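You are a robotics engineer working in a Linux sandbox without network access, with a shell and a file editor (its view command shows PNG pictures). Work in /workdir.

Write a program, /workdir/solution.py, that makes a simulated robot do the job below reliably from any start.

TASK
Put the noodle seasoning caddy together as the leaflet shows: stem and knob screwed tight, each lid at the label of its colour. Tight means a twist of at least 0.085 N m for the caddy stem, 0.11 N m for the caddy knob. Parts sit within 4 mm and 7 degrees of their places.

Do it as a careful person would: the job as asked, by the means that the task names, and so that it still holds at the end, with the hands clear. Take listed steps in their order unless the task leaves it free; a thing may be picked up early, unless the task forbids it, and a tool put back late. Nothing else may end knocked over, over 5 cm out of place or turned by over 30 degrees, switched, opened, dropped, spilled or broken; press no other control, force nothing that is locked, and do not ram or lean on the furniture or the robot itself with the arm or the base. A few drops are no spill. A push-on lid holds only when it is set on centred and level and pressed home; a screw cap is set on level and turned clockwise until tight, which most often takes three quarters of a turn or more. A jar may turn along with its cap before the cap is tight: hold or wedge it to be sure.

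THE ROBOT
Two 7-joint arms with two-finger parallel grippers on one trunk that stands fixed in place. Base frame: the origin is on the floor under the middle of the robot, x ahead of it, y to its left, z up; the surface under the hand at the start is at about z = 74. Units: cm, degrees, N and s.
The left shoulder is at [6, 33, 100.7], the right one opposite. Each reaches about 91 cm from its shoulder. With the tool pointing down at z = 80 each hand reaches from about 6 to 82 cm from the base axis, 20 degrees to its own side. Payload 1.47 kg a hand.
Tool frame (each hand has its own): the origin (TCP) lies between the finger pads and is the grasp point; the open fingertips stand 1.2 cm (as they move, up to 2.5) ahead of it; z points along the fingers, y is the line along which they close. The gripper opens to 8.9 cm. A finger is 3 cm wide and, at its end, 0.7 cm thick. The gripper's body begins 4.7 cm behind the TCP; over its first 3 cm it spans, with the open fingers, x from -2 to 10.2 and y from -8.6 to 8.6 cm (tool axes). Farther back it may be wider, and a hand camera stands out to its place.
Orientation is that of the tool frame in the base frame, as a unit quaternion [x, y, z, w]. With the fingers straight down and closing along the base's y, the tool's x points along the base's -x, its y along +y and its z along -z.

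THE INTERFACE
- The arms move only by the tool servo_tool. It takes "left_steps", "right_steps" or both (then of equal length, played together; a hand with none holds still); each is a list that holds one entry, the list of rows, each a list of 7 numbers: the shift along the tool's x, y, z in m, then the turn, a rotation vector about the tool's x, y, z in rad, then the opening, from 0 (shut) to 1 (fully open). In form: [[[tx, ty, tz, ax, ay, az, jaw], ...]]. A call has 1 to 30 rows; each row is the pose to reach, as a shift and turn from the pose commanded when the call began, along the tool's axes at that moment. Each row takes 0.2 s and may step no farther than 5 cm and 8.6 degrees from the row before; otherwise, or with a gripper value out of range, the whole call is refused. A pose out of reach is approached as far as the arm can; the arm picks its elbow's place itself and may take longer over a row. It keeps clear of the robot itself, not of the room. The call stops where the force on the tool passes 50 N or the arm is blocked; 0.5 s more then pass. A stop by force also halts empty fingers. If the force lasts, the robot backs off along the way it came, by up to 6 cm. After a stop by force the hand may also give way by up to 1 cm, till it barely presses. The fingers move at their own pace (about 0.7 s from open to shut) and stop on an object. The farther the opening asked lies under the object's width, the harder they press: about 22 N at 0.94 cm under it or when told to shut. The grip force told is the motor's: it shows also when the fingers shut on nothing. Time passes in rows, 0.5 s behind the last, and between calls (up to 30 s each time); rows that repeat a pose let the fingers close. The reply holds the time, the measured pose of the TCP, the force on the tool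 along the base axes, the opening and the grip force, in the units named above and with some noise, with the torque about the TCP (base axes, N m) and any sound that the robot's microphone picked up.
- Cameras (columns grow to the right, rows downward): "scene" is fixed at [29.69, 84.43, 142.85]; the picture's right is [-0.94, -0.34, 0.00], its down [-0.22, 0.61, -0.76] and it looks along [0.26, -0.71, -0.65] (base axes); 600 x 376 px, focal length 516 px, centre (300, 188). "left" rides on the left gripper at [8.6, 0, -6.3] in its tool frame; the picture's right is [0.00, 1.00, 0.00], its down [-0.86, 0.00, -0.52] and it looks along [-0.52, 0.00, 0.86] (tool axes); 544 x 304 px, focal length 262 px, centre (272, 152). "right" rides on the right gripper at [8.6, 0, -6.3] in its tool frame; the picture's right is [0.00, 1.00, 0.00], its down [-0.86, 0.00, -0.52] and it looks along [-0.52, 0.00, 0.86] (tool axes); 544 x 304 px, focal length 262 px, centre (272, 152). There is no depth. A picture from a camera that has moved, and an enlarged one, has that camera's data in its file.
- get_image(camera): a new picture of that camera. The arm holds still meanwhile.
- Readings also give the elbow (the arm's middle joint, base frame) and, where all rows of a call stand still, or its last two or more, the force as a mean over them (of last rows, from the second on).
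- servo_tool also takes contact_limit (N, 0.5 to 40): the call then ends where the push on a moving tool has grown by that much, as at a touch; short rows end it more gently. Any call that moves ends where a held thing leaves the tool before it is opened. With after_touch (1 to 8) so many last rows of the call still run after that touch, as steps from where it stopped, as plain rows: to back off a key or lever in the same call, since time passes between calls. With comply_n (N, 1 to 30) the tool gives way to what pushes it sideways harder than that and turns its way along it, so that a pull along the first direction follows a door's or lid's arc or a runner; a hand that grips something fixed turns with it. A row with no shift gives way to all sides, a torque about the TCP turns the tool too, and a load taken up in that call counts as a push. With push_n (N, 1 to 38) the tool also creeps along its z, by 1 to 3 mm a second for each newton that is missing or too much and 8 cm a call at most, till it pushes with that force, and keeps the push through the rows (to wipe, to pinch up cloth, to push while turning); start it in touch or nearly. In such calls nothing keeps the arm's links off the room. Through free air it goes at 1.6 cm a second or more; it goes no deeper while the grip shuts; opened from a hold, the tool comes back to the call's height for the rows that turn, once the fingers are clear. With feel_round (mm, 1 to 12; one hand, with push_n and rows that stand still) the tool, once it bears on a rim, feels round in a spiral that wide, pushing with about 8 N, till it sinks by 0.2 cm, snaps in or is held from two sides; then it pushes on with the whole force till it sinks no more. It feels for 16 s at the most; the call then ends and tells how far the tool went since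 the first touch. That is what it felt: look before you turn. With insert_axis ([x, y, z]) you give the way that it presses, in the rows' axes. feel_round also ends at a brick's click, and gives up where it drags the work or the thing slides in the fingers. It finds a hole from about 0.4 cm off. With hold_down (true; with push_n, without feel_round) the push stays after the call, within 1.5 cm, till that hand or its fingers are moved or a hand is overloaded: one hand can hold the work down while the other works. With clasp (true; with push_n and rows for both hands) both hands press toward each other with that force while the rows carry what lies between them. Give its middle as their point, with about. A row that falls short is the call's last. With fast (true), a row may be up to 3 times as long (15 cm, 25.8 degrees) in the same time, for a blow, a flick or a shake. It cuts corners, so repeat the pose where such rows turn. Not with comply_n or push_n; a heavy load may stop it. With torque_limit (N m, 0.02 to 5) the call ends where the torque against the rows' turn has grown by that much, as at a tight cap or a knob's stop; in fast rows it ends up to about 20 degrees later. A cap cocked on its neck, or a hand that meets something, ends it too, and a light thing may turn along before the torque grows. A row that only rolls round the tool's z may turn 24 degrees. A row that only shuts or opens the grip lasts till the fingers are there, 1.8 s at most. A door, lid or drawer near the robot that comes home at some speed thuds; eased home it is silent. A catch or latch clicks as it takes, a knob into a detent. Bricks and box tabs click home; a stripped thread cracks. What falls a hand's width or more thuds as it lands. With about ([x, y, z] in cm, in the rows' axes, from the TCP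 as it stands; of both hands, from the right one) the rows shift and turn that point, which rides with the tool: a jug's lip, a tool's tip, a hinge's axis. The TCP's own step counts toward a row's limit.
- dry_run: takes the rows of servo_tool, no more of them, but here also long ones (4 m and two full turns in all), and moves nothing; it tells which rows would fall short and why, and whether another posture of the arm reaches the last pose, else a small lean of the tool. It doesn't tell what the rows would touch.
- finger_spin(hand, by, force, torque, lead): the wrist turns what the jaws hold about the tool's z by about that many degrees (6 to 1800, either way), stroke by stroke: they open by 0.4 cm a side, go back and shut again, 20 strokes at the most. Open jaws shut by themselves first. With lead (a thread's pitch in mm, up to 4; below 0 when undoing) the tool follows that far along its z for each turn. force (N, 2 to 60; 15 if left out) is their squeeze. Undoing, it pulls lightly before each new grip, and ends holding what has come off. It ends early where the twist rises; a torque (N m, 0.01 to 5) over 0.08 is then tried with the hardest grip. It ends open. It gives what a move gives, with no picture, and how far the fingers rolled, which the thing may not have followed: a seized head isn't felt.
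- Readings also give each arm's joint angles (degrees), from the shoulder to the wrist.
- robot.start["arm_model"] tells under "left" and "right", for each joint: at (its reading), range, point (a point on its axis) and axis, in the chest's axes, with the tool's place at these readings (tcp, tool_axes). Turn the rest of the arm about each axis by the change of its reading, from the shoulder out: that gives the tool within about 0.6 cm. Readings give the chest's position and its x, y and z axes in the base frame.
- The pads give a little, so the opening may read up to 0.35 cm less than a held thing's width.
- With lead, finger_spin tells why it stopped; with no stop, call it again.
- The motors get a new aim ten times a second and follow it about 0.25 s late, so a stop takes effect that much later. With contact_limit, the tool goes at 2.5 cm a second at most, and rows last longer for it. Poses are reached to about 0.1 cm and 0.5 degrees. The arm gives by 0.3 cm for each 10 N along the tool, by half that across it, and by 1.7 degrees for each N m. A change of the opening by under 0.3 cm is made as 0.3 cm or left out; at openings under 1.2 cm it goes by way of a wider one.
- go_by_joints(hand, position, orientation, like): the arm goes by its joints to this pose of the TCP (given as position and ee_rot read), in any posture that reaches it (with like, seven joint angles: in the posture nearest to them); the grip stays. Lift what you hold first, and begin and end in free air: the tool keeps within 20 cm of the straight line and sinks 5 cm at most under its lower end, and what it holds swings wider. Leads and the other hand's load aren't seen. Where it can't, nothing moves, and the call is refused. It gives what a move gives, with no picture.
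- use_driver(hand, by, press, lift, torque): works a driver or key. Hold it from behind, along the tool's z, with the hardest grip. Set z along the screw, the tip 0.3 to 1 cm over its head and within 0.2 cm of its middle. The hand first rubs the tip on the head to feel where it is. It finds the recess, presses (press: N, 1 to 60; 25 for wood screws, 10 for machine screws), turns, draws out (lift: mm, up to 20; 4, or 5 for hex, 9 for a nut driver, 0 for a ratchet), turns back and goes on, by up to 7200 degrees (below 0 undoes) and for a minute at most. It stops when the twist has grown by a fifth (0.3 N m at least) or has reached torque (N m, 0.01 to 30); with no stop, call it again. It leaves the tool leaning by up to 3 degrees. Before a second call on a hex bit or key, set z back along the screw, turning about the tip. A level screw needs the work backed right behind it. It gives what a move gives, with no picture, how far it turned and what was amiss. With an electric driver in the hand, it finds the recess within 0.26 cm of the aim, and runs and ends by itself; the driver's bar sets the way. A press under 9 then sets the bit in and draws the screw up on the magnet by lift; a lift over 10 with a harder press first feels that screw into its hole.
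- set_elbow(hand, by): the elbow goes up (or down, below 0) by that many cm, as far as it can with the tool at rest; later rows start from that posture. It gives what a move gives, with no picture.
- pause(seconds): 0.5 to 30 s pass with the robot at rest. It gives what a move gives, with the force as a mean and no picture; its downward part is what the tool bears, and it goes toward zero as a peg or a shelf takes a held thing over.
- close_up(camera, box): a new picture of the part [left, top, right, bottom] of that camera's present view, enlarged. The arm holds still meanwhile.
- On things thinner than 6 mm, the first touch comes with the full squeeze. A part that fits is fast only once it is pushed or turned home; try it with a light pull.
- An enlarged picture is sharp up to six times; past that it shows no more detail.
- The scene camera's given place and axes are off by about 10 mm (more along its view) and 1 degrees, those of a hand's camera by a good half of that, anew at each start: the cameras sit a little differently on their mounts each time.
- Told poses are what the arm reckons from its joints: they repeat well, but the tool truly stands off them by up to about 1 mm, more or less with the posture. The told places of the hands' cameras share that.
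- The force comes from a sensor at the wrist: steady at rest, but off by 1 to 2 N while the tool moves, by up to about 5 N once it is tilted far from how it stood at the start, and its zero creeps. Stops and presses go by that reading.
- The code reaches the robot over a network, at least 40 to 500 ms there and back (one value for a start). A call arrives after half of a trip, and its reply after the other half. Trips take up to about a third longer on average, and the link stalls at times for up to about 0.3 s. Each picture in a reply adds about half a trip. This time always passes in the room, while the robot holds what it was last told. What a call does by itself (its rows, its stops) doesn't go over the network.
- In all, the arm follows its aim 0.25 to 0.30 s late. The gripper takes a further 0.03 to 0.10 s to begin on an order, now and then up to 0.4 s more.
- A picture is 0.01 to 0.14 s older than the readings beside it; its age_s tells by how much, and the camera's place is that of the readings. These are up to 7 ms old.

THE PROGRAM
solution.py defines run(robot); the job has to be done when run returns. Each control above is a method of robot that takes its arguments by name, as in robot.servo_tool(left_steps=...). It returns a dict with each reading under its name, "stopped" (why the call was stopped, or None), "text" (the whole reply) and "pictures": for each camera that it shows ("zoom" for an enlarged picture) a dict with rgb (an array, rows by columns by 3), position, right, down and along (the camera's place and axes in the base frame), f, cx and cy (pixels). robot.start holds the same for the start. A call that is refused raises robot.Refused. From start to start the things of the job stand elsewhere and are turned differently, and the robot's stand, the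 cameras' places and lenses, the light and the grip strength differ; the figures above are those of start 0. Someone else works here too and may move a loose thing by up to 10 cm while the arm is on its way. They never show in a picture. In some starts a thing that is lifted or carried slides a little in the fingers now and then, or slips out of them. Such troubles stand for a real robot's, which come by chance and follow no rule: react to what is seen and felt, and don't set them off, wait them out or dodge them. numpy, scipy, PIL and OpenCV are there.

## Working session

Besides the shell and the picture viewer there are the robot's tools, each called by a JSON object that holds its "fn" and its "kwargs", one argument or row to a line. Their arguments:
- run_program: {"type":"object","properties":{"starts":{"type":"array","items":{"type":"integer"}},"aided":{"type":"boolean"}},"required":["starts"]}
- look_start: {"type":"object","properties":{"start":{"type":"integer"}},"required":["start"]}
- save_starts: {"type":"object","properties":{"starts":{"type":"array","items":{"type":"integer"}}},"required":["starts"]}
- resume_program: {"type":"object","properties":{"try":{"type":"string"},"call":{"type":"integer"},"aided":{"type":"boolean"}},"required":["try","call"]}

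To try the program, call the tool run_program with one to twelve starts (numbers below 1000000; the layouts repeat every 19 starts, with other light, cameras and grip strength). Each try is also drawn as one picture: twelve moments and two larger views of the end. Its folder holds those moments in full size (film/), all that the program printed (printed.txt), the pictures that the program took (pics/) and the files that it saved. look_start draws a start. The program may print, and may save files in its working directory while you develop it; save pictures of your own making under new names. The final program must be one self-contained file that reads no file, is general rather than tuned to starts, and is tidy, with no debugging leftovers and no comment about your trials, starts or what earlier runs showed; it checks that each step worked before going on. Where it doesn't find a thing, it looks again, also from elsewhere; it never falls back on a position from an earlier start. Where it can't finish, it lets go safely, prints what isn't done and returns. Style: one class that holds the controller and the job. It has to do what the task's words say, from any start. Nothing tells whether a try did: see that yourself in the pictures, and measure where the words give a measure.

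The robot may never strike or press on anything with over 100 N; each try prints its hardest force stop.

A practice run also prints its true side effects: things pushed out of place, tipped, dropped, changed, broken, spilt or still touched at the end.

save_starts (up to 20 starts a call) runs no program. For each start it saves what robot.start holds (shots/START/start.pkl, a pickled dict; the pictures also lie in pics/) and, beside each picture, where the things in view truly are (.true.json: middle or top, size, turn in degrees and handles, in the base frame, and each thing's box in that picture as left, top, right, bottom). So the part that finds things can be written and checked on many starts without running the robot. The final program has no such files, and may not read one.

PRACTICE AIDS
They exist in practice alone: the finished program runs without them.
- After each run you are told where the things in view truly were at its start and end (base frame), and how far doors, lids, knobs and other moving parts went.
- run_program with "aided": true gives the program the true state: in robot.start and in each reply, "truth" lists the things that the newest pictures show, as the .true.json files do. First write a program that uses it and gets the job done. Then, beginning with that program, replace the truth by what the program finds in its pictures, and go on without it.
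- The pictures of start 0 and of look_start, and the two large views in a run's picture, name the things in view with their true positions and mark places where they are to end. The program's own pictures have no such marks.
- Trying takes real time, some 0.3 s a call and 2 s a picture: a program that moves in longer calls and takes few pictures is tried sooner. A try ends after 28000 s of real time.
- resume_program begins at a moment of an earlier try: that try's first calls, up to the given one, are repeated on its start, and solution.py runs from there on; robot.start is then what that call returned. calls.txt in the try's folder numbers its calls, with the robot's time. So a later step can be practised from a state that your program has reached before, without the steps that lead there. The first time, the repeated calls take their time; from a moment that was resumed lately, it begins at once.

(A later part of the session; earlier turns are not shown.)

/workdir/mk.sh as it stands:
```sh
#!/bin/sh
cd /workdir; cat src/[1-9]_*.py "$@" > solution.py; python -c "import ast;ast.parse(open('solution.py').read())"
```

```bash
cd /workdir && ./mk.sh dev/shim.py dev/full.py && cat src/3_vision.py src/4_find.py
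```

```text
# ---------------------------------------------------------------- seeing

HUES = {"red": (-2, 11), "wood": (24, 13), "yellow": (50, 10), "green": (125, 40), "blue": (215, 25)}


def ramp(value, low, high):
    return np.clip((value - low) / (high - low), 0, 1)


def likeness(colour, rgb):
    """How much each pixel looks like the colour, from 0 to 1. The bare table reads (1, 1, 1)."""
    hue, _, most = cv2.split(cv2.cvtColor(rgb, cv2.COLOR_RGB2HSV))
    least = rgb.min(axis=-1)
    saturation = (most - least) / (most + 0.06)
    if colour == "glass":
        red, green, blue = cv2.split(rgb)
        tint = np.minimum(green - red, 1.5 * (blue - red)) / (green + 0.2)
        return ramp(tint, 0.015, 0.07) * ramp(saturation, 0.5, 0.35)
    if colour == "ink":
        return ramp(least, 0.8, 0.45)
    if colour in ("metal", "shine", "paper"):
        return ramp(saturation, 0.45, 0.25) * ramp(least, 0.15, 0.4)
    if colour == "hole":
        return ramp(most, 0.9, 0.3)
    middle, spread = HUES[colour]
    return ramp(abs(wrap(hue - middle)), spread + 3, spread - 3) * ramp(saturation, 0.25, 0.45)


def table_colour(rgb):
    """The commonest bright and pale colour in a picture."""
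    pixels = rgb[::4, ::4].reshape(-1, 3).astype(float)
    pale = np.ptp(pixels, axis=1) < 0.4 * pixels.max(axis=1)
    return np.median(pixels[pale & (pixels[:, 1] > np.median(pixels[:, 1]))], axis=0)


def make_view(picture, hand, white, mount, blockers):
    """A picture with its colour cast taken out. blockers are the solids of the hand that it may show."""
    told = frame(picture["position"])
    told[:3, :3] = np.column_stack([picture["right"], picture["down"], picture["along"]])
    return SimpleNamespace(rgb=(picture["rgb"] / white).astype(np.float32), told=told, pose=told @ mount,
                           f=picture["f"], centre=np.array([picture["cx"], picture["cy"]]) - 0.5,
                           size=np.array(picture["rgb"].shape[1::-1]), blockers=blockers, hand=hand, maps={})


def project(view, points, camera=None):
    camera = view.pose if camera is None else camera
    local = (points - camera[:3, 3]) @ camera[:3, :3]
    return view.centre + view.f * local[..., :2] / np.maximum(local[..., 2:], 0.5)


def pixels_per_cm(view, point):
    return view.f / max((point - view.pose[:3, 3]) @ view.pose[:3, 2], 0.5)


def in_picture(view, pixels, margin=0):
    return ((pixels >= margin) & (pixels <= view.size - 1 - margin)).all(axis=-1)


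def cover(view, solids, margin=0):
    """For each pixel the top of the highest of these solids that it shows, or 0; margin widens them."""
    tops = np.zeros(view.size[::-1], np.float32)
    for solid in sorted(solids, key=lambda solid: solid[:, 2].max()):
        if ((solid - view.pose[:3, 3]) @ view.pose[:3, 2]).max() > 0:
            hull = cv2.convexHull(np.round(project(view, solid).clip(-2e4, 2e4)).astype(np.int32))
            cv2.fillConvexPoly(tops, hull, solid[:, 2].max())
            cv2.polylines(tops, [hull], True, solid[:, 2].max(), int(2 * margin + 1))
    return tops


def solids_of(kind, pose):
    return [carry(pose, solid) for _, solid in SHAPES[kind].solids]


def outline(view, kind, pose, tops):
    """Points of a thing that should show as edges: places in its frame, picture normals, colours.

    tops holds for each pixel the height under which something else hides it.
    """
    form = SHAPES[kind]
    spacing = max(2.5, 0.15 * pixels_per_cm(view, pose[:3, 3]))
    flat = [project(view, solid).astype(np.float32) for solid in solids_of(kind, pose)]
    orders = [cv2.convexHull(pixels, clockwise=True, returnPoints=False)[:, 0] for pixels in flat]
    loops = [(colour, solid[order]) for (colour, solid), order in zip(form.solids, orders)]
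    found = []
    for index, (colour, loop) in enumerate(loops + list(form.marks)):
        loop = np.vstack([loop, loop[:1]])
        steps = np.diff(project(view, carry(pose, loop)), axis=0)
        run = np.r_[0, np.cumsum(np.linalg.norm(steps, axis=1))]
        stations = np.linspace(0, run[-1], int(np.clip(run[-1] / spacing, 8, 160)), endpoint=False)
        points = np.column_stack([np.interp(stations, run, column) for column in loop.T])
        edges = np.minimum(np.searchsorted(run, stations, "right") - 1, len(steps) - 1)
        normals = unit(steps[edges] @ [[0, 1], [-1, 0]])
        places = carry(pose, points)
        pixels = project(view, places)
        keep = in_picture(view, pixels, 2)
        keep[keep] = tops[tuple(np.round(pixels[keep]).astype(int).T[::-1])] < places[keep, 2] + 0.15
        for other, order in enumerate(orders):
            if other != index < len(loops):
                keep[keep] = [cv2.pointPolygonTest(flat[other][order], tuple(pixel), True) < -0.5
                              for pixel in pixels[keep] + normals[keep]]
        if keep.any():
            found.append((points[keep], normals[keep], colour))
    return found


def edge_strength(view, pixels, normals, colour, reach):
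    """For each pixel, how much of an edge of that colour lies at each half pixel along its normal."""
    offsets = np.arange(-2 * reach - 5, 2 * reach + 6) / 2
    places = (pixels[:, None] + offsets[:, None] * normals[:, None]).astype(np.float32)
    side = (0.7 * normals @ [[0, 1], [-1, 0]]).astype(np.float32)[:, None]
    rgb = sum(cv2.remap(view.rgb, places + k * side, None, cv2.INTER_LINEAR, borderMode=cv2.BORDER_REPLICATE)
              for k in (-1, 0, 1)) / 3
    change = rgb[:, 6:-4] - rgb[:, 4:-6]
    alike = likeness(colour, rgb)
    inner, outer = np.maximum(alike[:, :-10], alike[:, 2:-8]), np.minimum(alike[:, 10:], alike[:, 8:-2])
    if colour in ("metal", "paper"):
        return np.abs(change).max(axis=2) * (0.3 + 0.7 * inner)
    if colour == "shine":
        return np.maximum(-change.min(axis=2), 0) * (0.15 + 0.85 * inner * (1 - outer))
    if colour == "hole":
        return np.maximum(change.max(axis=2), 0)
    if colour == "glass":
        tint = np.maximum(change[..., 0] - 0.6 * change[..., 1], 0) * 4 * (0.15 + 0.85 * inner)
        return np.maximum(tint, 0.4 * np.abs(change).min(axis=2))
    return np.abs(change).max(axis=2) * (0.1 + 0.9 * inner * (1 - outer))


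def fit(views, kind, pose, freedoms, hiders=()):
    """Moves a thing until its outline lies on the edges in the views.

    freedoms holds one row for each way it may move: the likely shift and turn (base axes, about
    its origin). Gives the pose, the share of the outline that found an edge, and the matches.
    """
    freedoms = np.asarray(freedoms, float)

    def placed(amounts):
        motion = amounts @ freedoms
        result = frame(turn=motion[3:]) @ pose
        result[:3, 3] = pose[:3, 3] + motion[:3]
        return result

    views = [view for view in views if in_picture(view, project(view, pose[:3, 3]), -60)]
    masks = [2 * cover(view, view.blockers, 1 + view.f / 150) + cover(view, hiders, 1 + view.f / 150) for view in views]
    amounts, support, matches = np.zeros(len(freedoms)), 0.0, []
    trials = np.random.default_rng(0).normal(size=(1200, len(freedoms))).clip(-2.5, 2.5)
    for doubt in (1.0, 0.35, 0.1, 0.0, 0.0):
        here, nudged = placed(amounts), [placed(amounts + 0.01 * way) for way in np.eye(len(freedoms))]
        groups = []
        for view, mask in zip(views, masks):
            for points, normals, colour in outline(view, kind, here, mask):
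                pixels = project(view, carry(here, points))
                slopes = np.column_stack([((project(view, carry(other, points)) - pixels) * normals).sum(axis=1)
                                          for other in nudged]) / 0.01
                groups.append((view, points, normals, colour, pixels, slopes))
        if sum(len(group[1]) for group in groups) < 12:
            return SimpleNamespace(pose=pose, support=0.0, matches=[])
        slopes = np.vstack([group[5] for group in groups])
        typical = np.percentile(np.linalg.norm(slopes, axis=1), 80)
        reach = int(min(2.5 * doubt * typical, 70)) + 3
        strength = np.vstack([edge_strength(view, pixels, normals, colour, reach)
                              for view, _, normals, colour, pixels, _ in groups]).astype(np.float32)
        rows = np.arange(len(strength))
        if doubt:
            votes = cv2.GaussianBlur(strength / (strength + 0.08), (0, 1), max(1.0, 0.5 * doubt * typical))
            votes[:, [0, -1]] = np.median(votes)
            every = rows[::1 + len(rows) // 600]
            columns = np.round(2 * (doubt * trials @ slopes[every].T + reach)).astype(int).clip(0, 4 * reach)
            scores = votes[every, columns].mean(axis=1) * (1 - 0.01 * ((amounts + doubt * trials) ** 2).mean(axis=1))
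            amounts = amounts + doubt * trials[np.argsort(scores)[-5:]].mean(axis=0)
            continue
        peak = 1 + (strength * np.hanning(4 * reach + 9)[4:-4])[:, 1:-1].argmax(axis=1)
        before, top, after = (strength[rows, peak + k] for k in (-1, 0, 1))
        offsets = (peak + ((after - before) / (2 * np.maximum(2 * top - before - after, 1e-4))).clip(-1, 1)) / 2 - reach
        weights = top / (top + 0.05)
        step = least_squares(lambda s: np.r_[weights * (slopes @ s - offsets), 0.5 * (amounts + s)],
                             0 * amounts, loss="cauchy", f_scale=0.6).x
        amounts = amounts + step
        good = (np.abs(slopes @ step - offsets) < 1.5) & (top > 0.025)
        support, matches, first = good.mean(), [], 0
        for view, points, normals, _, pixels, _ in groups:
            span = slice(first, first + len(points))
            first += len(points)
            seen = pixels + offsets[span, None] * normals
            matches.append((view, points[good[span]], normals[good[span]], seen[good[span]]))
    return SimpleNamespace(pose=placed(amounts), support=support, matches=matches)


def on_table(shift, turn=0.0):
    """The freedoms of a thing that may slide and turn on the table."""
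    return np.diag([shift, shift, 0, 0, 0, turn])[[0, 1, 5] if turn else [0, 1]]


def anyhow(shift, turn):
    return np.diag([shift] * 3 + [turn] * 3)


# ---------------------------------------------------------------- finding things on the table

PLAINEST = ("tray", "leaflet", "block", *PAINTS, "pot", "knob", "spoon", "stem")
CELL, CORNER, CELLS = 0.3, np.array([15.0, -48.0]), (280, 420)


def spots(radii, heights, middle=(0, 0, 0)):
    return np.vstack([circle(radius, z, int(4 + 3 * radius)) for radius in radii for z in heights]) + middle


def border(half_x, half_y, z):
    along = np.linspace(-1, 1, 7)
    return np.vstack([lattice(half_x * along, (-half_y, half_y), [z]), lattice((-half_x, half_x), half_y * along, [z])])


# For each kind: the turns to try, and points round its foot with a colour that speaks for or against it.
PROBES = {
    "tray": (range(0, 180, 3), [
        ("wood", 0.6, np.vstack([spots([1], [0], ring) for ring in RINGS] + [lattice([-8.2, 0, 8.2], [-6, 6], [1.6])])),
        ("shine", 0.4, np.vstack([spots([2.95], [1.2], ring) for ring in RINGS])),
        ("wood", -0.3, border(9.6, 10.4, 1.6))]),
    "block": (range(0, 180, 4), [
        ("wood", 1.0, np.vstack([border(8.4, 2.4, z) for z in (1, 7.5)])),
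        ("wood", -0.5, border(10, 4, 7.5))]),
    "leaflet": (range(-45, 46, 2), [
        ("ink", 0.5, carry(LEAFLET_FACE, lattice((2, 4, 6, 8, 9.6), (-19, -16.6, -14, -11.6), [0]))),
        ("ink", 0.5, carry(LEAFLET_FACE, lattice((4.5, 16.5), (-17, -14, -7, -4, 4, 7, 14, 17), [0]))),
        ("ink", -1.0, carry(LEAFLET_FACE, lattice((0.3, 12.5), np.linspace(-20, 20, 9), [0]))),
        ("ink", -0.5, carry(LEAFLET_FACE, lattice((2, 8, 9.6), (-9, -1.5, 1.5, 9, 11.5, 19.5), [0])))]),
    "pot": ([0], [("glass", 1.0, spots((1, 2.3), (1, 3.5, 6.3))), ("glass", -0.5, spots([5], [3.5]))]),
    "stem": ([0], [("contrast", 1.0, spots([0.3], range(1, 12, 2))), ("contrast", -0.7, spots([2.5], (3, 9)))]),
    "lying stem": (range(0, 360, 4), [
        ("contrast", 0.8, np.vstack([lattice(range(-11, 1), [0], [1.2]), lattice([-0.2], (-1, 1), [1.4])])),
        ("contrast", -0.8, np.vstack([lattice(range(-11, 1, 2), (-2.4, 2.4), [1]), lattice((-15, 2.5), [0], [1])]))]),
    "knob": ([0], [("wood", 1.0, spots((0.7, 1.5), [2.2])), ("wood", -0.7, spots([2.8], [2.2]))]),
    "spoon": (range(0, 360, 6), [
        ("wood", 0.8, spots([0.7], [1.4], (-0.8, 0, 0))),
        ("wood", -0.5, spots([2.4], [1.4], (-0.8, 0, 0))),
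        ("contrast", 0.5, np.array([(x, 0, 0.9 if x < 4 else 0.3) for x in (1.5, 2.3, 3.1, 3.9, 4.7, 5.5, 6, 6.4)])),
        ("contrast", -0.3, lattice((3, 4.5), (-1.2, 1.2), [0.9]))]),
    **{paint: ([0], [(paint, 1.0, spots((1.5, 2.3), [1.6])), (paint, -0.7, spots([3.8], [1.6]))]) for paint in PAINTS},
}


def caddy_probes(seats):
    """Probes for a tray whose labels are known, and which these parts may partly hide."""
    lids = [seat for seat in seats if seat.kind in PAINTS]
    return range(0, 360, 3), [
        ("wood", 0.3, lattice([-8.2, 0, 8.2], [-6, 0, 6], [TRAY_TOP])), PROBES["tray"][1][-1],
        *((lid.kind, 0.2, label + lattice((-3, -1, 1, 3), (-0.6, 0.6), [0])) for lid, label in zip(lids, LABELS)),
        *((lid.kind, 0.2, carry(lid.place, spots([2], [LID_HEIGHT]))) for lid in lids if lid.filled)]


def colour_map(view, colour):
    """The likeness of a whole picture. Bare metal is told by its contrast with what lies round it."""
    if colour not in view.maps:
        if colour == "contrast":
            grey = view.rgb.mean(axis=2)
            wide, narrow = (np.ones((2 * int(view.f / share) + 1,) * 2, np.uint8) for share in (24, 200))
            ground = cv2.morphologyEx(cv2.medianBlur(grey, 5), cv2.MORPH_CLOSE, wide)
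            darker = 1 - cv2.morphologyEx(grey, cv2.MORPH_OPEN, narrow) / (ground + 0.01)
            view.maps[colour] = ramp(darker, 0.07, 0.25) * likeness("metal", view.rgb)
        else:
            view.maps[colour] = likeness(colour, view.rgb)
    return view.maps[colour]


def plan_view(view, image, height):
    """What a picture shows of the level plane at that height over the table, cell by cell."""
    grid = np.array([[0, CELL, CORNER[0]], [CELL, 0, CORNER[1]], [0, 0, TABLE + height], [0, 0, 1]])
    lens = np.array([[view.f, 0, view.centre[0]], [0, view.f, view.centre[1]], [0, 0, 1]])
    return cv2.warpPerspective(image.astype(np.float32), lens @ np.linalg.inv(view.pose)[:3] @ grid, CELLS[::-1],
                               flags=cv2.INTER_LINEAR | cv2.WARP_INVERSE_MAP)


def candidates(views, yaws, probes, explained=(), doubt=0):
    """The scores and places (x, y, yaw) that suit the probes best, leaving out the explained solids.

    doubt is taken off the scores, cell by cell.
    """
    free = [cover(view, [*view.blockers, *explained], view.f / 130) == 0 for view in views]
    planes, pad = {}, 90
    for colour, _, points in probes:
        for height in set(points[:, 2].round(1)):
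            seen = sum(plan_view(view, mask, height) for view, mask in zip(views, free))
            shown = sum(plan_view(view, mask * colour_map(view, colour), height) for view, mask in zip(views, free))
            planes[colour, height] = np.pad(shown / (seen + 0.7), pad)
    best, turn = np.full(CELLS, -1, np.float32), np.zeros(CELLS)
    for yaw in yaws:
        score = np.zeros(CELLS, np.float32)
        for colour, weight, points in probes:
            starts = pad + np.round(carry(frame(turn=yaw * UP), points)[:, :2] / CELL).astype(int)
            score += weight / len(points) * sum(planes[colour, height][row:, column:][:CELLS[0], :CELLS[1]]
                                                for (row, column), height in zip(starts, points[:, 2].round(1)))
        turn[score > best] = yaw
        best = np.maximum(best, score)
    best -= doubt
    found = []
    for _ in range(4):
        row, column = np.unravel_index(best.argmax(), CELLS)
        found.append((best[row, column], (*CORNER + CELL * np.array([row, column]), turn[row, column])))
        cv2.circle(best, (int(column), int(row)), 6, -1, -1)
    return found


def outside(places):
    """How far each cell lies outside the area that these places span."""
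    away = np.ones(CELLS, np.uint8)
    cv2.fillConvexPoly(away, cv2.convexHull(((np.array(places)[:, :2] - CORNER) / CELL)[:, ::-1].astype(np.int32)), 0)
    return CELL * cv2.distanceTransform(away, cv2.DIST_L2, 5)


def unlikely(things):
    """For each cell, how unlikely a small part is there: far from all these things, or inside a big one."""
    corners = {id(thing): np.vstack(solids_of(thing.kind, thing.pose)) for thing in things}
    inside = [outside(corners[id(thing)]) < 1.2 for thing in things if thing.kind in ("leaflet", "block")]
    return 0.6 * ramp(outside(np.vstack(list(corners.values()))), 8, 30) + sum(inside)


def thing_at(kind, pose, checked=False):
    """checked: it is known for sure how the thing stands or lies."""
    return SimpleNamespace(kind=kind, pose=pose, checked=checked)


def hiders_of(thing, things):
    return [solid for other in things if other is not thing for solid in solids_of(other.kind, other.pose)]


def middle_of(thing):
    corners = np.vstack(solids_of(thing.kind, thing.pose))
    return (corners.min(axis=0) + corners.max(axis=0)) / 2


def seems_gone(view, thing, things):
    """Whether a view shows a good part of the thing's place, but hardly any of its colour there."""
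    colour, solid = max(SHAPES[thing.kind].solids, key=lambda piece: np.ptp(piece[1], axis=0).prod())
    corners = carry(thing.pose, solid)
    if colour in ("metal", "paper") or not in_picture(view, project(view, corners)).all():
        return False
    whole = cover(view, [corners]) > 0
    shown = whole & (cover(view, view.blockers + hiders_of(thing, things), 3) < corners[:, 2].mean())
    return shown.sum() > 0.6 * whole.sum() and colour_map(view, colour)[shown].mean() < (0.1 if colour == "glass" else 0.25)


def sliding(thing, shift):
    """How a thing may have moved on the table. The turn of a round part that stands doesn't show."""
    turn = {"tray": 5, "block": 4, "leaflet": 2}.get(thing.kind, 10 * (stance_of(thing) == "lying"))
    return on_table(shift, turn * shift)


def find_all(views, kinds, known, refuted, upset):
    """Finds one thing for each of the kinds, the plainest first, so that each explains its part of the views.

    refuted holds earlier finds that a close look didn't bear out. upset: parts may have fallen over.
    """
    found = []
    for kind in sorted(kinds, key=PLAINEST.index):
        explained = hiders_of(None, known + found)
        doubt = unlikely(known + found) if kind in ("knob", "stem", "spoon") else 0
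        doubt += sum(0.3 * (outside([thing.pose[:3, 3]]) < 3) for thing in refuted if thing.kind == kind)
        sought = [(kind, STANCES.get(kind, ["standing"])[0])] + [("lying stem", "lying")] * (upset and kind == "stem")
        guesses = [(score, thing_at(kind, resting_pose(kind, stance, *place))) for name, stance in sought
                   for score, place in candidates(views, *PROBES[name], explained, doubt)]
        least = max(0.2, 0.65 * max(score for score, _ in guesses))
        fits = [(score, fit(views, kind, guess.pose, sliding(guess, 0.4), explained))
                for score, guess in guesses if score > least]
        score, best = max(fits, key=lambda pair: pair[0] * (pair[1].support + 0.1), default=(0, None))
        if best and (best.support > 0.3 or upset and kind in STANCES):
            found.append(thing_at(kind, best.pose))
    return found


def mouth_is_lighter(views, pose):
    """Whether a pot's open end, seen through less glass, is where this pose has it."""
    lead = 0.0
    for view in views:
        ends = [project(view, carry(pose, spots((0.5, 1.2, 1.9), [z]))) for z in (0, POT_HEIGHT)]
        if in_picture(view, np.array(ends)).all():
            floor, mouth = (np.median(view.rgb[(*pixels.round().astype(int).T[::-1], 0)]) for pixels in ends)
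            lead += mouth - floor
    return lead >= 0


def identify(views, thing, hiders):
    """Finds how a part rests by trying all its stances round its rough place. It may be propped up by something."""
    kind, fits = thing.kind, []
    for stance in STANCES[kind]:
        yaws = [bearing(-thing.pose[:3, 2])] if kind == "spoon" else range(0, 360, 30) if stance == "lying" else [0]
        for yaw in yaws:
            guess = thing_at(kind, resting_pose(kind, stance, yaw=yaw))
            guess.pose = shifted(guess.pose, (middle_of(thing) - middle_of(guess)) * (1, 1, 0))
            fits.append(fit(views, kind, guess.pose, sliding(guess, 0.5 if kind == "spoon" else 0.9), hiders))
    flat = thing_at(kind, max(fits, key=lambda match: match.support).pose)
    result = fit(views, kind, flat.pose, sliding(flat, 0.15), hiders)
    if kind == "spoon":
        tilting = np.vstack([sliding(flat, 0.15), [0, 0, 0, *5 * flat.pose[:3, 1]]])
        result = fit(views, kind, fit(views, kind, result.pose, tilting, hiders).pose, tilting, hiders)
    free = fit(views, kind, fit(views, kind, result.pose, anyhow(0.5, 6), hiders).pose, anyhow(0.2, 3), hiders)
    if free.support > result.support + 0.15:
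        result = free
    if kind == "pot" and not mouth_is_lighter(views, result.pose):
        result.pose = result.pose @ turned_over(kind)
    return result


def label_colours(views, tray):
    """The paint of the label beside each ring."""
    votes = np.zeros((len(LABELS), len(PAINTS)))
    for view in views:
        for index, label in enumerate(LABELS):
            pixels = project(view, carry(tray, label + lattice(np.linspace(-3, 3, 15), (-0.5, 0, 0.5), [0])))
            if in_picture(view, pixels).all():
                columns, rows = pixels.round().astype(int).T
                votes[index] += [colour_map(view, paint)[rows, columns].mean() for paint in PAINTS]
    return [PAINTS[index] for index in linear_sum_assignment(votes, maximize=True)[1]]


def camera_mount(views, things, others):
    """How a hand's camera really sits, from views of the same things from many sides; None if they disagree."""
    mount = np.eye(4)
    for shift in (1.0, 0.3):
        matches = []
        for view in views:
            view.pose = view.told @ mount
            for index, thing in enumerate(things):
                hiders = hiders_of(thing, others)
                rough = fit([view], thing.kind, thing.pose, on_table(shift, 2 * (thing.kind == "tray")), hiders)
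                fine = fit([view], thing.kind, rough.pose, anyhow(0.3, 1), hiders)
                matches += [(index, *match) for match in fine.matches if fine.support > 0.5]

        def misses(values):
            mount, moves = frame(values[:3], values[3:6]), values[7:].reshape(-1, 3)
            poses = [shifted(thing.pose, (x, y, values[6])) @ frame(turn=turn * UP)
                     for thing, (x, y, turn) in zip(things, moves)]
            return np.concatenate([values[:6], values[6:7] * 30, moves.ravel() * 0.3] + [
                dot(project(view, carry(poses[index], points), view.told @ mount) - seen, normals)[:, 0]
                for index, view, points, normals, seen in matches])

        result = least_squares(misses, np.zeros(7 + 3 * len(things)), loss="cauchy", f_scale=0.5)
        mount = frame(result.x[:3], result.x[3:6])
    agreed = len({id(match[1]) for match in matches}) >= len(views) - 1 and np.percentile(abs(result.fun), 90) < 1.2
    return mount if agreed else None
```

```bash
cd /workdir && cat src/5_hand.py src/6_plan.py; cat dev/lib.py dev/sv.py
```

```text
# ---------------------------------------------------------------- the hand and the room it needs

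HANDS = ("left", "right")
SHOULDER = {"left": np.array([6, 33, 100.7]), "right": np.array([6, -33, 100.7])}
UPPER_ARM, FOREARM, ELBOW_KINK, WRIST_BEHIND, WRIST_ASIDE = 29.7, 35.2, 12.6, 24.7, 7.6
OTHER, MIRROR = {"left": "right", "right": "left"}, {"left": 1, "right": -1}
LENS = frame((8.6, 0, -6.3), (0, -31.2, 0)) @ frame(turn=90 * UP)
OPEN, HIGH = 8.9, 106.0
PARKS = {"left": tool_pose((28, 56, 110), 45), "right": tool_pose((28, -34, 110), 0)}
SURVEY = {"left": ((44, 22), (72, 22), (72, 48), (44, 48)), "right": ((44, -20), (72, -20), (72, 2), (44, 2))}
# Views for measuring a camera: its roll and distance, and how far and which way the tool leans.
CALIBRATION = ((0, 32, 22, 0), (85, 35, 20, 90), (145, 32, 0, 0), (60, 40, 0, 0), (-30, 40, 0, 0), (-85, 32, 20, -90),
               (-145, 35, 0, 0))
PARK_ROOM = {"left": ((0, 42), (49, 84)), "right": ((0, 41), (-64, -27))}


def fingertip(opening):
    """How far the fingertips stand ahead of the TCP: they swing on links as they close."""
    return np.sqrt(5.5 ** 2 - (opening / 2 - 0.9) ** 2) - 2.95


def finger_solids(opening):
    pad, tip = opening / 2, fingertip(opening)
    knee_y, knee_z = (np.interp(opening, (0, 3.3, 6.2, OPEN), ends)
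                      for ends in ((5.2, 6.7, 7.9, 8.7), (-3.7, -4.4, -5.5, -6.8)))
    link = [(pad + 1.4, tip - 4.2), (knee_y, knee_z), (pad + 0.3, tip - 6.5), (5.2, knee_z - 2.6)]
    finger = [lattice((-1.65, 1.65), (pad, pad + 0.7), (tip - 4.05, tip)),
              lattice((-1.1, 1.1), (pad + 0.7, pad + 1.45), (tip - 4.2, tip - 0.9)),
              lattice((-1.45, 1.45), (pad, pad + 1.6), (-4.7, tip - 3.8)),
              np.array([(x, y, z) for x in (-0.8, 0.8) for y, z in link])]
    return finger + [solid * (1, -1, 1) for solid in finger]


def skin(corners, spacing):
    """Points all over the faces of a solid with eight corners, which come in a lattice's order."""
    block = np.reshape(corners, (2, 2, 2, 3))
    counts = [2 + int(np.linalg.norm(np.diff(block, axis=axis), axis=-1).max() / spacing) for axis in range(3)]
    shares = [np.linspace((1, 0), (0, 1), count) for count in counts]
    outer = np.ones(counts, bool)
    outer[1:-1, 1:-1, 1:-1] = False
    return np.einsum("ai,bj,ck,ijkx->abcx", *shares, block)[outer]


BODY = np.vstack([
    skin([(x, y, z) for x0, x1 in ((-3.8, -2.1), (3.8, 2.8)) for y in (-5.2, 5.2)
          for x, z in ((x0, -15.5), (x1, -4.7))], 1.3),
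    skin(lattice((-5.8, -3.3), (-1.75, 1.75), (-12.1, -8.1)), 1.2),
    skin([(x, y, z) for y in (-1.6, 1.6) for x, z in ((7.4, -7.9), (9.7, -6.3), (9.1, -9.9), (11.3, -8.6))], 1.2),
    np.linspace((3.7, 0, -11.5), (8, 0, -8.6), 6),
    *(circle(5, z, 16) for z in range(-30, -15, 2))])


def finger_points(*openings):
    """Points on the fingers at these openings, densest at their tips."""
    solids = [solid for opening in openings for solid in finger_solids(opening)]
    tips = [lattice(np.linspace(-1.65, 1.65, 12), side * (opening / 2 + np.array([0, 0.35, 0.7])), [fingertip(opening)])
            for opening in openings for side in (-1, 1)]
    return np.vstack([skin(solid, 1.1) for solid in solids] + tips)


def spare_reach(hand, poses):
    """How much farther the arm could stretch with the tool at these poses."""
    along = poses[..., :3, 2]
    line = poses[..., :3, 3] - WRIST_BEHIND * along - SHOULDER[hand]
    aside = np.linalg.norm(np.cross(line, along), axis=-1) - WRIST_ASIDE
    return UPPER_ARM + FOREARM - np.hypot(aside, dot(line, along)[..., 0])


def within_reach(hand, poses, spare=0.4):
    """The poses, drawn level toward the shoulder as far as that is needed to reach them."""
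    poses = poses.copy()
    for _ in range(8):
        inward = unit((SHOULDER[hand] - poses[..., :3, 3] + WRIST_BEHIND * poses[..., :3, 2]) * (1, 1, 0))
        poses[..., :3, 3] += np.maximum(spare - spare_reach(hand, poses), 0)[..., None] * inward
    return poses


def station_poses(hand, stations):
    """The tool poses, kept within reach, for rows of x, y, z, yaw and lean."""
    return within_reach(hand, np.array([tool_pose(row[:3], row[3], row[4:]) for row in stations]))


def posture(hand, poses):
    """Roughly how the arm stands at these poses with its elbow up.

    roll is the camera's direction, counted from straight away from the forearm: the joint ends near
    180. bend is the angle between forearm and tool, below 0 where the wrist would have to flip over.
    """
    across, closing, along, tcp = (poses[..., :3, column] for column in range(4))
    heel = tcp - WRIST_BEHIND * along
    forearm = unit(heel - SHOULDER[hand])
    for _ in range(4):
        ahead = unit(forearm - dot(forearm, along) * along)
        wrist = heel - WRIST_ASIDE * ahead
        line = wrist - SHOULDER[hand]
        length = np.sqrt(dot(line, line))
        corner = np.arccos(((FOREARM ** 2 + length ** 2 - UPPER_ARM ** 2) / (2 * FOREARM * length)).clip(-1, 1))
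        dip = corner + np.radians(ELBOW_KINK) - np.arcsin(line[..., 2:] / length)
        outward = unit(line * (1, 1, 0))
        forearm = outward * np.cos(dip) - UP * np.sin(dip)
    bend = np.degrees(np.arccos(dot(forearm, along).clip(-1, 1))) * np.sign(dot(ahead, outward) + 0.05)
    roll = np.degrees(np.arctan2(dot(ahead, closing), dot(ahead, across)))
    return SimpleNamespace(roll=roll[..., 0], bend=bend[..., 0], outward=outward,
                           joints=np.stack([heel, wrist, wrist - 10 * forearm], axis=-2))


def viewpoint(target, yaw, lean, distance, off_axis=22.0):
    """The tool pose from which its camera sees the target that far off, above the fingers."""
    pose = tool_pose((0, 0, 0), yaw, lean)
    ray = np.array([-np.sin(np.radians(off_axis)), 0, np.cos(np.radians(off_axis))])
    return shifted(pose, target - carry(pose, LENS[:3, 3] + distance * ray))


# ---------------------------------------------------------------- choosing grips

MARGINS = np.array([0.0, 0.1, 0.25, 0.5, 0.8, 1.2, 1.8])
FINE, FINE_CORNER, FINE_CELLS = 0.1, np.array([0.0, -65.0]), (1150, 1500)
SPINS = np.array([frame(turn=angle * UP) for angle in range(0, 360, 10)])
BALL = np.vstack([circle(7 * np.cos(dip), -7 * np.sin(dip), 12) for dip in (0, 0.5, 1.0, 1.4)])

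HOVER = 9.0
TWISTS = {"stem": 0.085, "knob": 0.11}
# For each part: how far above its seat it can first touch, and how far above it counts as in.
ENTRIES = {"stem": (1.1, 0.85), "knob": (1.1, 1.15), "pot": (1.5, 0.5), "lid": (0.8, 0.3), "spoon": (SPOON_LENGTH, 0.6)}
# For each part that stands: its width, and the heights at which the fingertips may take it, best first.
STANDING_GRIPS = {"stem": (1.6, [8.6]), "knob": (3.6, [1.0]), "pot": (5.4, [3.4, 4.4, 5.3]),
                  **dict.fromkeys(PAINTS, (5.5, [0.6]))}

# For each part that has fallen: where the fingertips take it, along the table from its origin and above the table.
FALLEN_GRIPS = {("stem", "lying"): (-8.0, 0.2), ("knob", "lying"): (-2.2, 0.9), ("knob", "upturned"): (0, 0.4),
                ("pot", "lying"): (-4.6, 1.7), ("pot", "upturned"): (0, 3.6),
                **{(paint, "upturned"): (0, 0.2) for paint in PAINTS}}
QUARTER_TURN = {"upturned": "lying", "lying": "standing"}


def columns(thing):
    """Convex pieces that between them hold a thing."""
    if thing.kind == "leaflet":
        return [carry(thing.pose, lattice((0.53 * z - 0.8, 19.3), (-21, 21), [z])) for z in range(1, 28)]
    return solids_of(thing.kind, thing.pose) + [carry(thing.pose, loop) for _, loop in SHAPES[thing.kind].marks]


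def skyline(pieces):
    """For each margin, a map of the height under which a point comes that close to one of the pieces."""
    maps = np.full((len(MARGINS) - 1, *FINE_CELLS), TABLE + 0.1, np.float32)
    for piece in sorted(pieces, key=lambda piece: piece[:, 2].max()):
        hull = cv2.convexHull(np.round((piece[:, :2] - FINE_CORNER) / FINE)[:, ::-1].astype(np.int32))
        for heights, margin in zip(maps, MARGINS[1:]):
            cv2.fillConvexPoly(heights, hull, piece[:, 2].max() + margin)
            cv2.polylines(heights, [hull], True, piece[:, 2].max() + margin, int(2 * margin / FINE))
    return maps


def clearance(sky, points):
    """The widest margin that each set of points keeps. What is clear also has a clear way straight up."""
    cells = np.round((points[..., :2] - FINE_CORNER) / FINE).astype(int).clip(0, np.array(FINE_CELLS) - 1)
    return MARGINS[(sky[:, cells[..., 0], cells[..., 1]] < points[..., 2]).all(axis=-1).sum(axis=0)]


def carry_all(poses, points):
    return points @ poses[:, :3, :3].transpose(0, 2, 1) + poses[:, None, :3, 3]


def hand_clearance(hand, poses, fingers, sky):
    wrist = (posture(hand, poses).joints[:, :, None] + BALL).reshape(len(poses), -1, 3)
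    return clearance(sky, np.hstack([carry_all(poses, fingers), carry_all(poses, BODY) - 0.5 * UP, wrist]))


def merits(hand, poses, fingers, sky):
    """How good these tool poses are, by the room round the hand and the ease of the arm; 0 is unfit."""
    arm, spare = posture(hand, poses), spare_reach(hand, poses)
    near = dot(arm.joints[:, 1] - SHOULDER[hand], arm.outward)[:, 0] < 16
    able = (spare > 0.8) & (abs(arm.roll) < 158) & (arm.bend > 20) & ~near
    ease = (1 - 0.3 * ramp(abs(arm.roll), 110, 160) - 0.02 * abs(arm.roll) / 160
            - 0.2 * ramp(spare, 2.5, 0.8) - 0.3 * ramp(arm.bend, 40, 20))
    result = np.zeros(len(poses))
    if able.any():
        result[able] = ease[able] * np.sqrt(np.minimum(hand_clearance(hand, poses[able], fingers, sky), 1.2) / 1.2)
    return result


def pinch(point, width, lean, turn=0, side=0):
    """The tool with the ends of its pads at a point, its fingers swung toward +x by lean."""
    pose = frame(turn=(side, 0, 0)) @ tool_pose((0, 0, 0), turn, (lean, 0))
    toward_lower_corner = -np.sign(pose[2, 0]) * min(abs(lean) / 22, 0.9)
    return shifted(pose, point - carry(pose, (toward_lower_corner, 0, fingertip(width))))


def above_table(poses, fingers):
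    """The tool poses, raised as far as is needed to keep the fingers off the table."""
    poses = poses.copy()
    poses[..., 2, 3] += np.maximum(TABLE + 0.25 - (poses[..., 2, :3] @ fingers.T).min(axis=-1) - poses[..., 2, 3], 0)
    return poses


def grip(pose, width, slack, worth, seats=False, short=0.0):
    """A way to hold a part. seats: it can be put in its place so, and is then let go that far short."""
    return SimpleNamespace(pose=pose, width=width, opening=width + slack, worth=worth - 0.15 * (slack <= 1),
                           seats=seats, short=short, fingers=finger_points(width + slack, width))


def standing_grips(kind):
    width, heights = STANDING_GRIPS[kind]
    return [grip(pinch((height + 0.012 * abs(lean)) * UP, width, lean), width, slack,
                 1 - 0.008 * abs(lean) - 0.08 * rank, lean == 0 or kind not in TWISTS)
            for rank, height in enumerate(heights) for lean in (0, 8, -8, 16, -16, 26, -26) for slack in (2.2, 1.0)]


def fallen_grips(kind, stance):
    """With the hand leaning well over, a part can be given a quarter turn; other grips only move it."""
    width, (along, height) = STANDING_GRIPS[kind][0], FALLEN_GRIPS[kind, stance]
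    leans = (50, 58, 64, 42, 34, 0, 18, -18) + (-50, -58, -64, -42, -34) * (stance == "upturned")
    rest = np.linalg.inv(resting_pose(kind, stance))
    return [grip(rest @ above_table(pinch(np.array([along, 0, TABLE + height]), width, lean, turn, side),
                                    finger_points(width)),
                 width, slack, 1 - 0.002 * abs(abs(lean) - 50) - 0.015 * abs(side))
            for lean in leans for turn in (0, 180) for side in (0, 12, -12) for slack in (2.2, 1.0)]


def spoon_grips():
    """By the head with the hand leaning well over, to be turned upright; by head or shank; by the head's two ends."""
    ways = [(-1.2, 2.5, lean, 0, side) for lean in (40, 50, 32) for side in (0, 8, -8)]
    ways += [(x, width, lean, turn, side) for x, width in ((-0.9, 2.5), (2.8, 0.3), (4.0, 0.3)) for turn in (0, 180)
             for lean in (0, 12, -12, 25, -25, -40) for side in (0, 10, -10, 19, -19)]
    rest, grips = np.linalg.inv(resting_pose("spoon", "lying")), []
    for x, width, lean, turn, side in ways:
        fingers = finger_points(width)
        pose = rest @ above_table(pinch(np.array([x, 0, TABLE]), width, lean, turn, side), fingers)
        seats, short = lean > 30, 0.2 - carry(pose, fingers)[:, 2].min()
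        worth = 1 - 0.01 * abs(side) - 0.005 * abs(lean - 40 * seats) - 0.1 * max(x, 0)
        grips += [grip(pose, width, slack, worth, seats, short) for slack in (1.8, 0.9)]
    return grips + [
        grip(rest @ frame((-0.56, 0, TABLE + 1.42), (side, 0, 0)) @ tool_pose((0, aside, fingertip(2.8)), turn),
             2.8, 1.6, 0.7 - 0.004 * abs(side) - 0.1 * abs(aside))
        for turn in (90, -90) for side in (0, 12, -12, 24, -24, 34, -34) for aside in (0, 0.7, -0.7)]


@cache
def grips_for(kind, stance):
    """All ways to hold a part that rests so, best first."""
    if kind == "spoon":
        grips = spoon_grips()
    else:
        grips = standing_grips(kind) if stance == "standing" else fallen_grips(kind, stance)
    return sorted(grips, key=lambda way: -way.worth)


def sides(stance):
    """The turns about its axis under which a part offers the same grips."""
    return SPINS[:1] if stance == "lying" else SPINS


def best_of(plans):
    return max(filter(None, plans), key=lambda plan: plan.worth, default=None)


import glob,pickle,sys,json
import numpy as np
np.set_printoptions(precision=2,suppress=True,linewidth=150)
for f in sorted(glob.glob('/workdir/src/[1-6]_*.py')): exec(compile(open(f).read(),f,'exec'))
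def grid(ims,cols,out='/workdir/v/a.png'):
    h=max(i.shape[0] for i in ims);w=max(i.shape[1] for i in ims)
    ims=[np.pad(i,((0,h-i.shape[0]),(0,w-i.shape[1]),(0,0))) for i in ims]
    while len(ims)%cols:ims.append(ims[0]*0)
    cv2.imwrite(out,np.vstack([np.hstack(ims[i:i+cols]) for i in range(0,len(ims),cols)]))
def draw(view,items,scale=1,im=None):
    if im is None: im=(np.clip(view.rgb*.75,0,1)[...,::-1]*255).astype(np.uint8).copy()
    im=cv2.resize(im,None,fx=scale,fy=scale,interpolation=cv2.INTER_CUBIC)
    for kind,pose in items:
        for p,n,c in outline(view,kind,pose,cover(view,view.blockers)):
            for u in (project(view,carry(pose,p))+.5)*scale-.5: cv2.circle(im,tuple(np.round(u*8).astype(int)),5,(255,0,255),-1,cv2.LINE_AA,3)
    return im
def load(run):
    D,T,white=pickle.load(open(glob.glob(f'/workdir/runs/*_start{run}/data.pkl')[0],'rb'))
    for d in D:
        d['view']=SimpleNamespace(rgb=(d['rgb']/white[d['hand']]).astype(np.float32),told=d['told'],pose=d['told'].copy(),f=d['f'],centre=d['centre'],size=np.array(d['rgb'].shape[1::-1]),blockers=d['blockers'],hand=d['hand'],maps={})
    return D,T

def kindof(n):
    for k in PAINTS+('tray','stem','knob','block','leaflet','spoon','pot'):
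        if k in n:return k
def load2(run):
    d=pickle.load(open(sorted(glob.glob(f'/workdir/runs/{run}/data.pkl'))[-1],'rb'))
    d['V']=[SimpleNamespace(rgb=(v['rgb']/d['white'][v['hand']]).astype(np.float32),size=np.array(v['rgb'].shape[1::-1]),maps={},raw=v['rgb'],**{k:x for k,x in v.items() if k!='rgb'}) for v in d['views']]
    return d
import sys;sys.path.insert(0,'dev')
from lib import *
d=load2(sys.argv[1]);ims=[]
for a in sys.argv[3:]:
    v=d['V'][int(a)];items=list(v.things)+([(v.load[0],v.tool@v.load[1])] if v.load else [])
    items=[(k,p) for k,p in items if in_picture(v,project(v,p[:3,3]),-100) and (p[:3,3]-v.pose[:3,3])@v.pose[:3,2]>3]
    im=draw(v,items if sys.argv[2]=='1' else [],im=v.raw[...,::-1].copy());im=cv2.resize(im,(544,304),interpolation=cv2.INTER_AREA)
    cv2.putText(im,a,(4,16),0,.5,(0,0,255),1);ims.append(im)
grid(ims,min(len(ims),2 if len(ims)<5 else 3))
```

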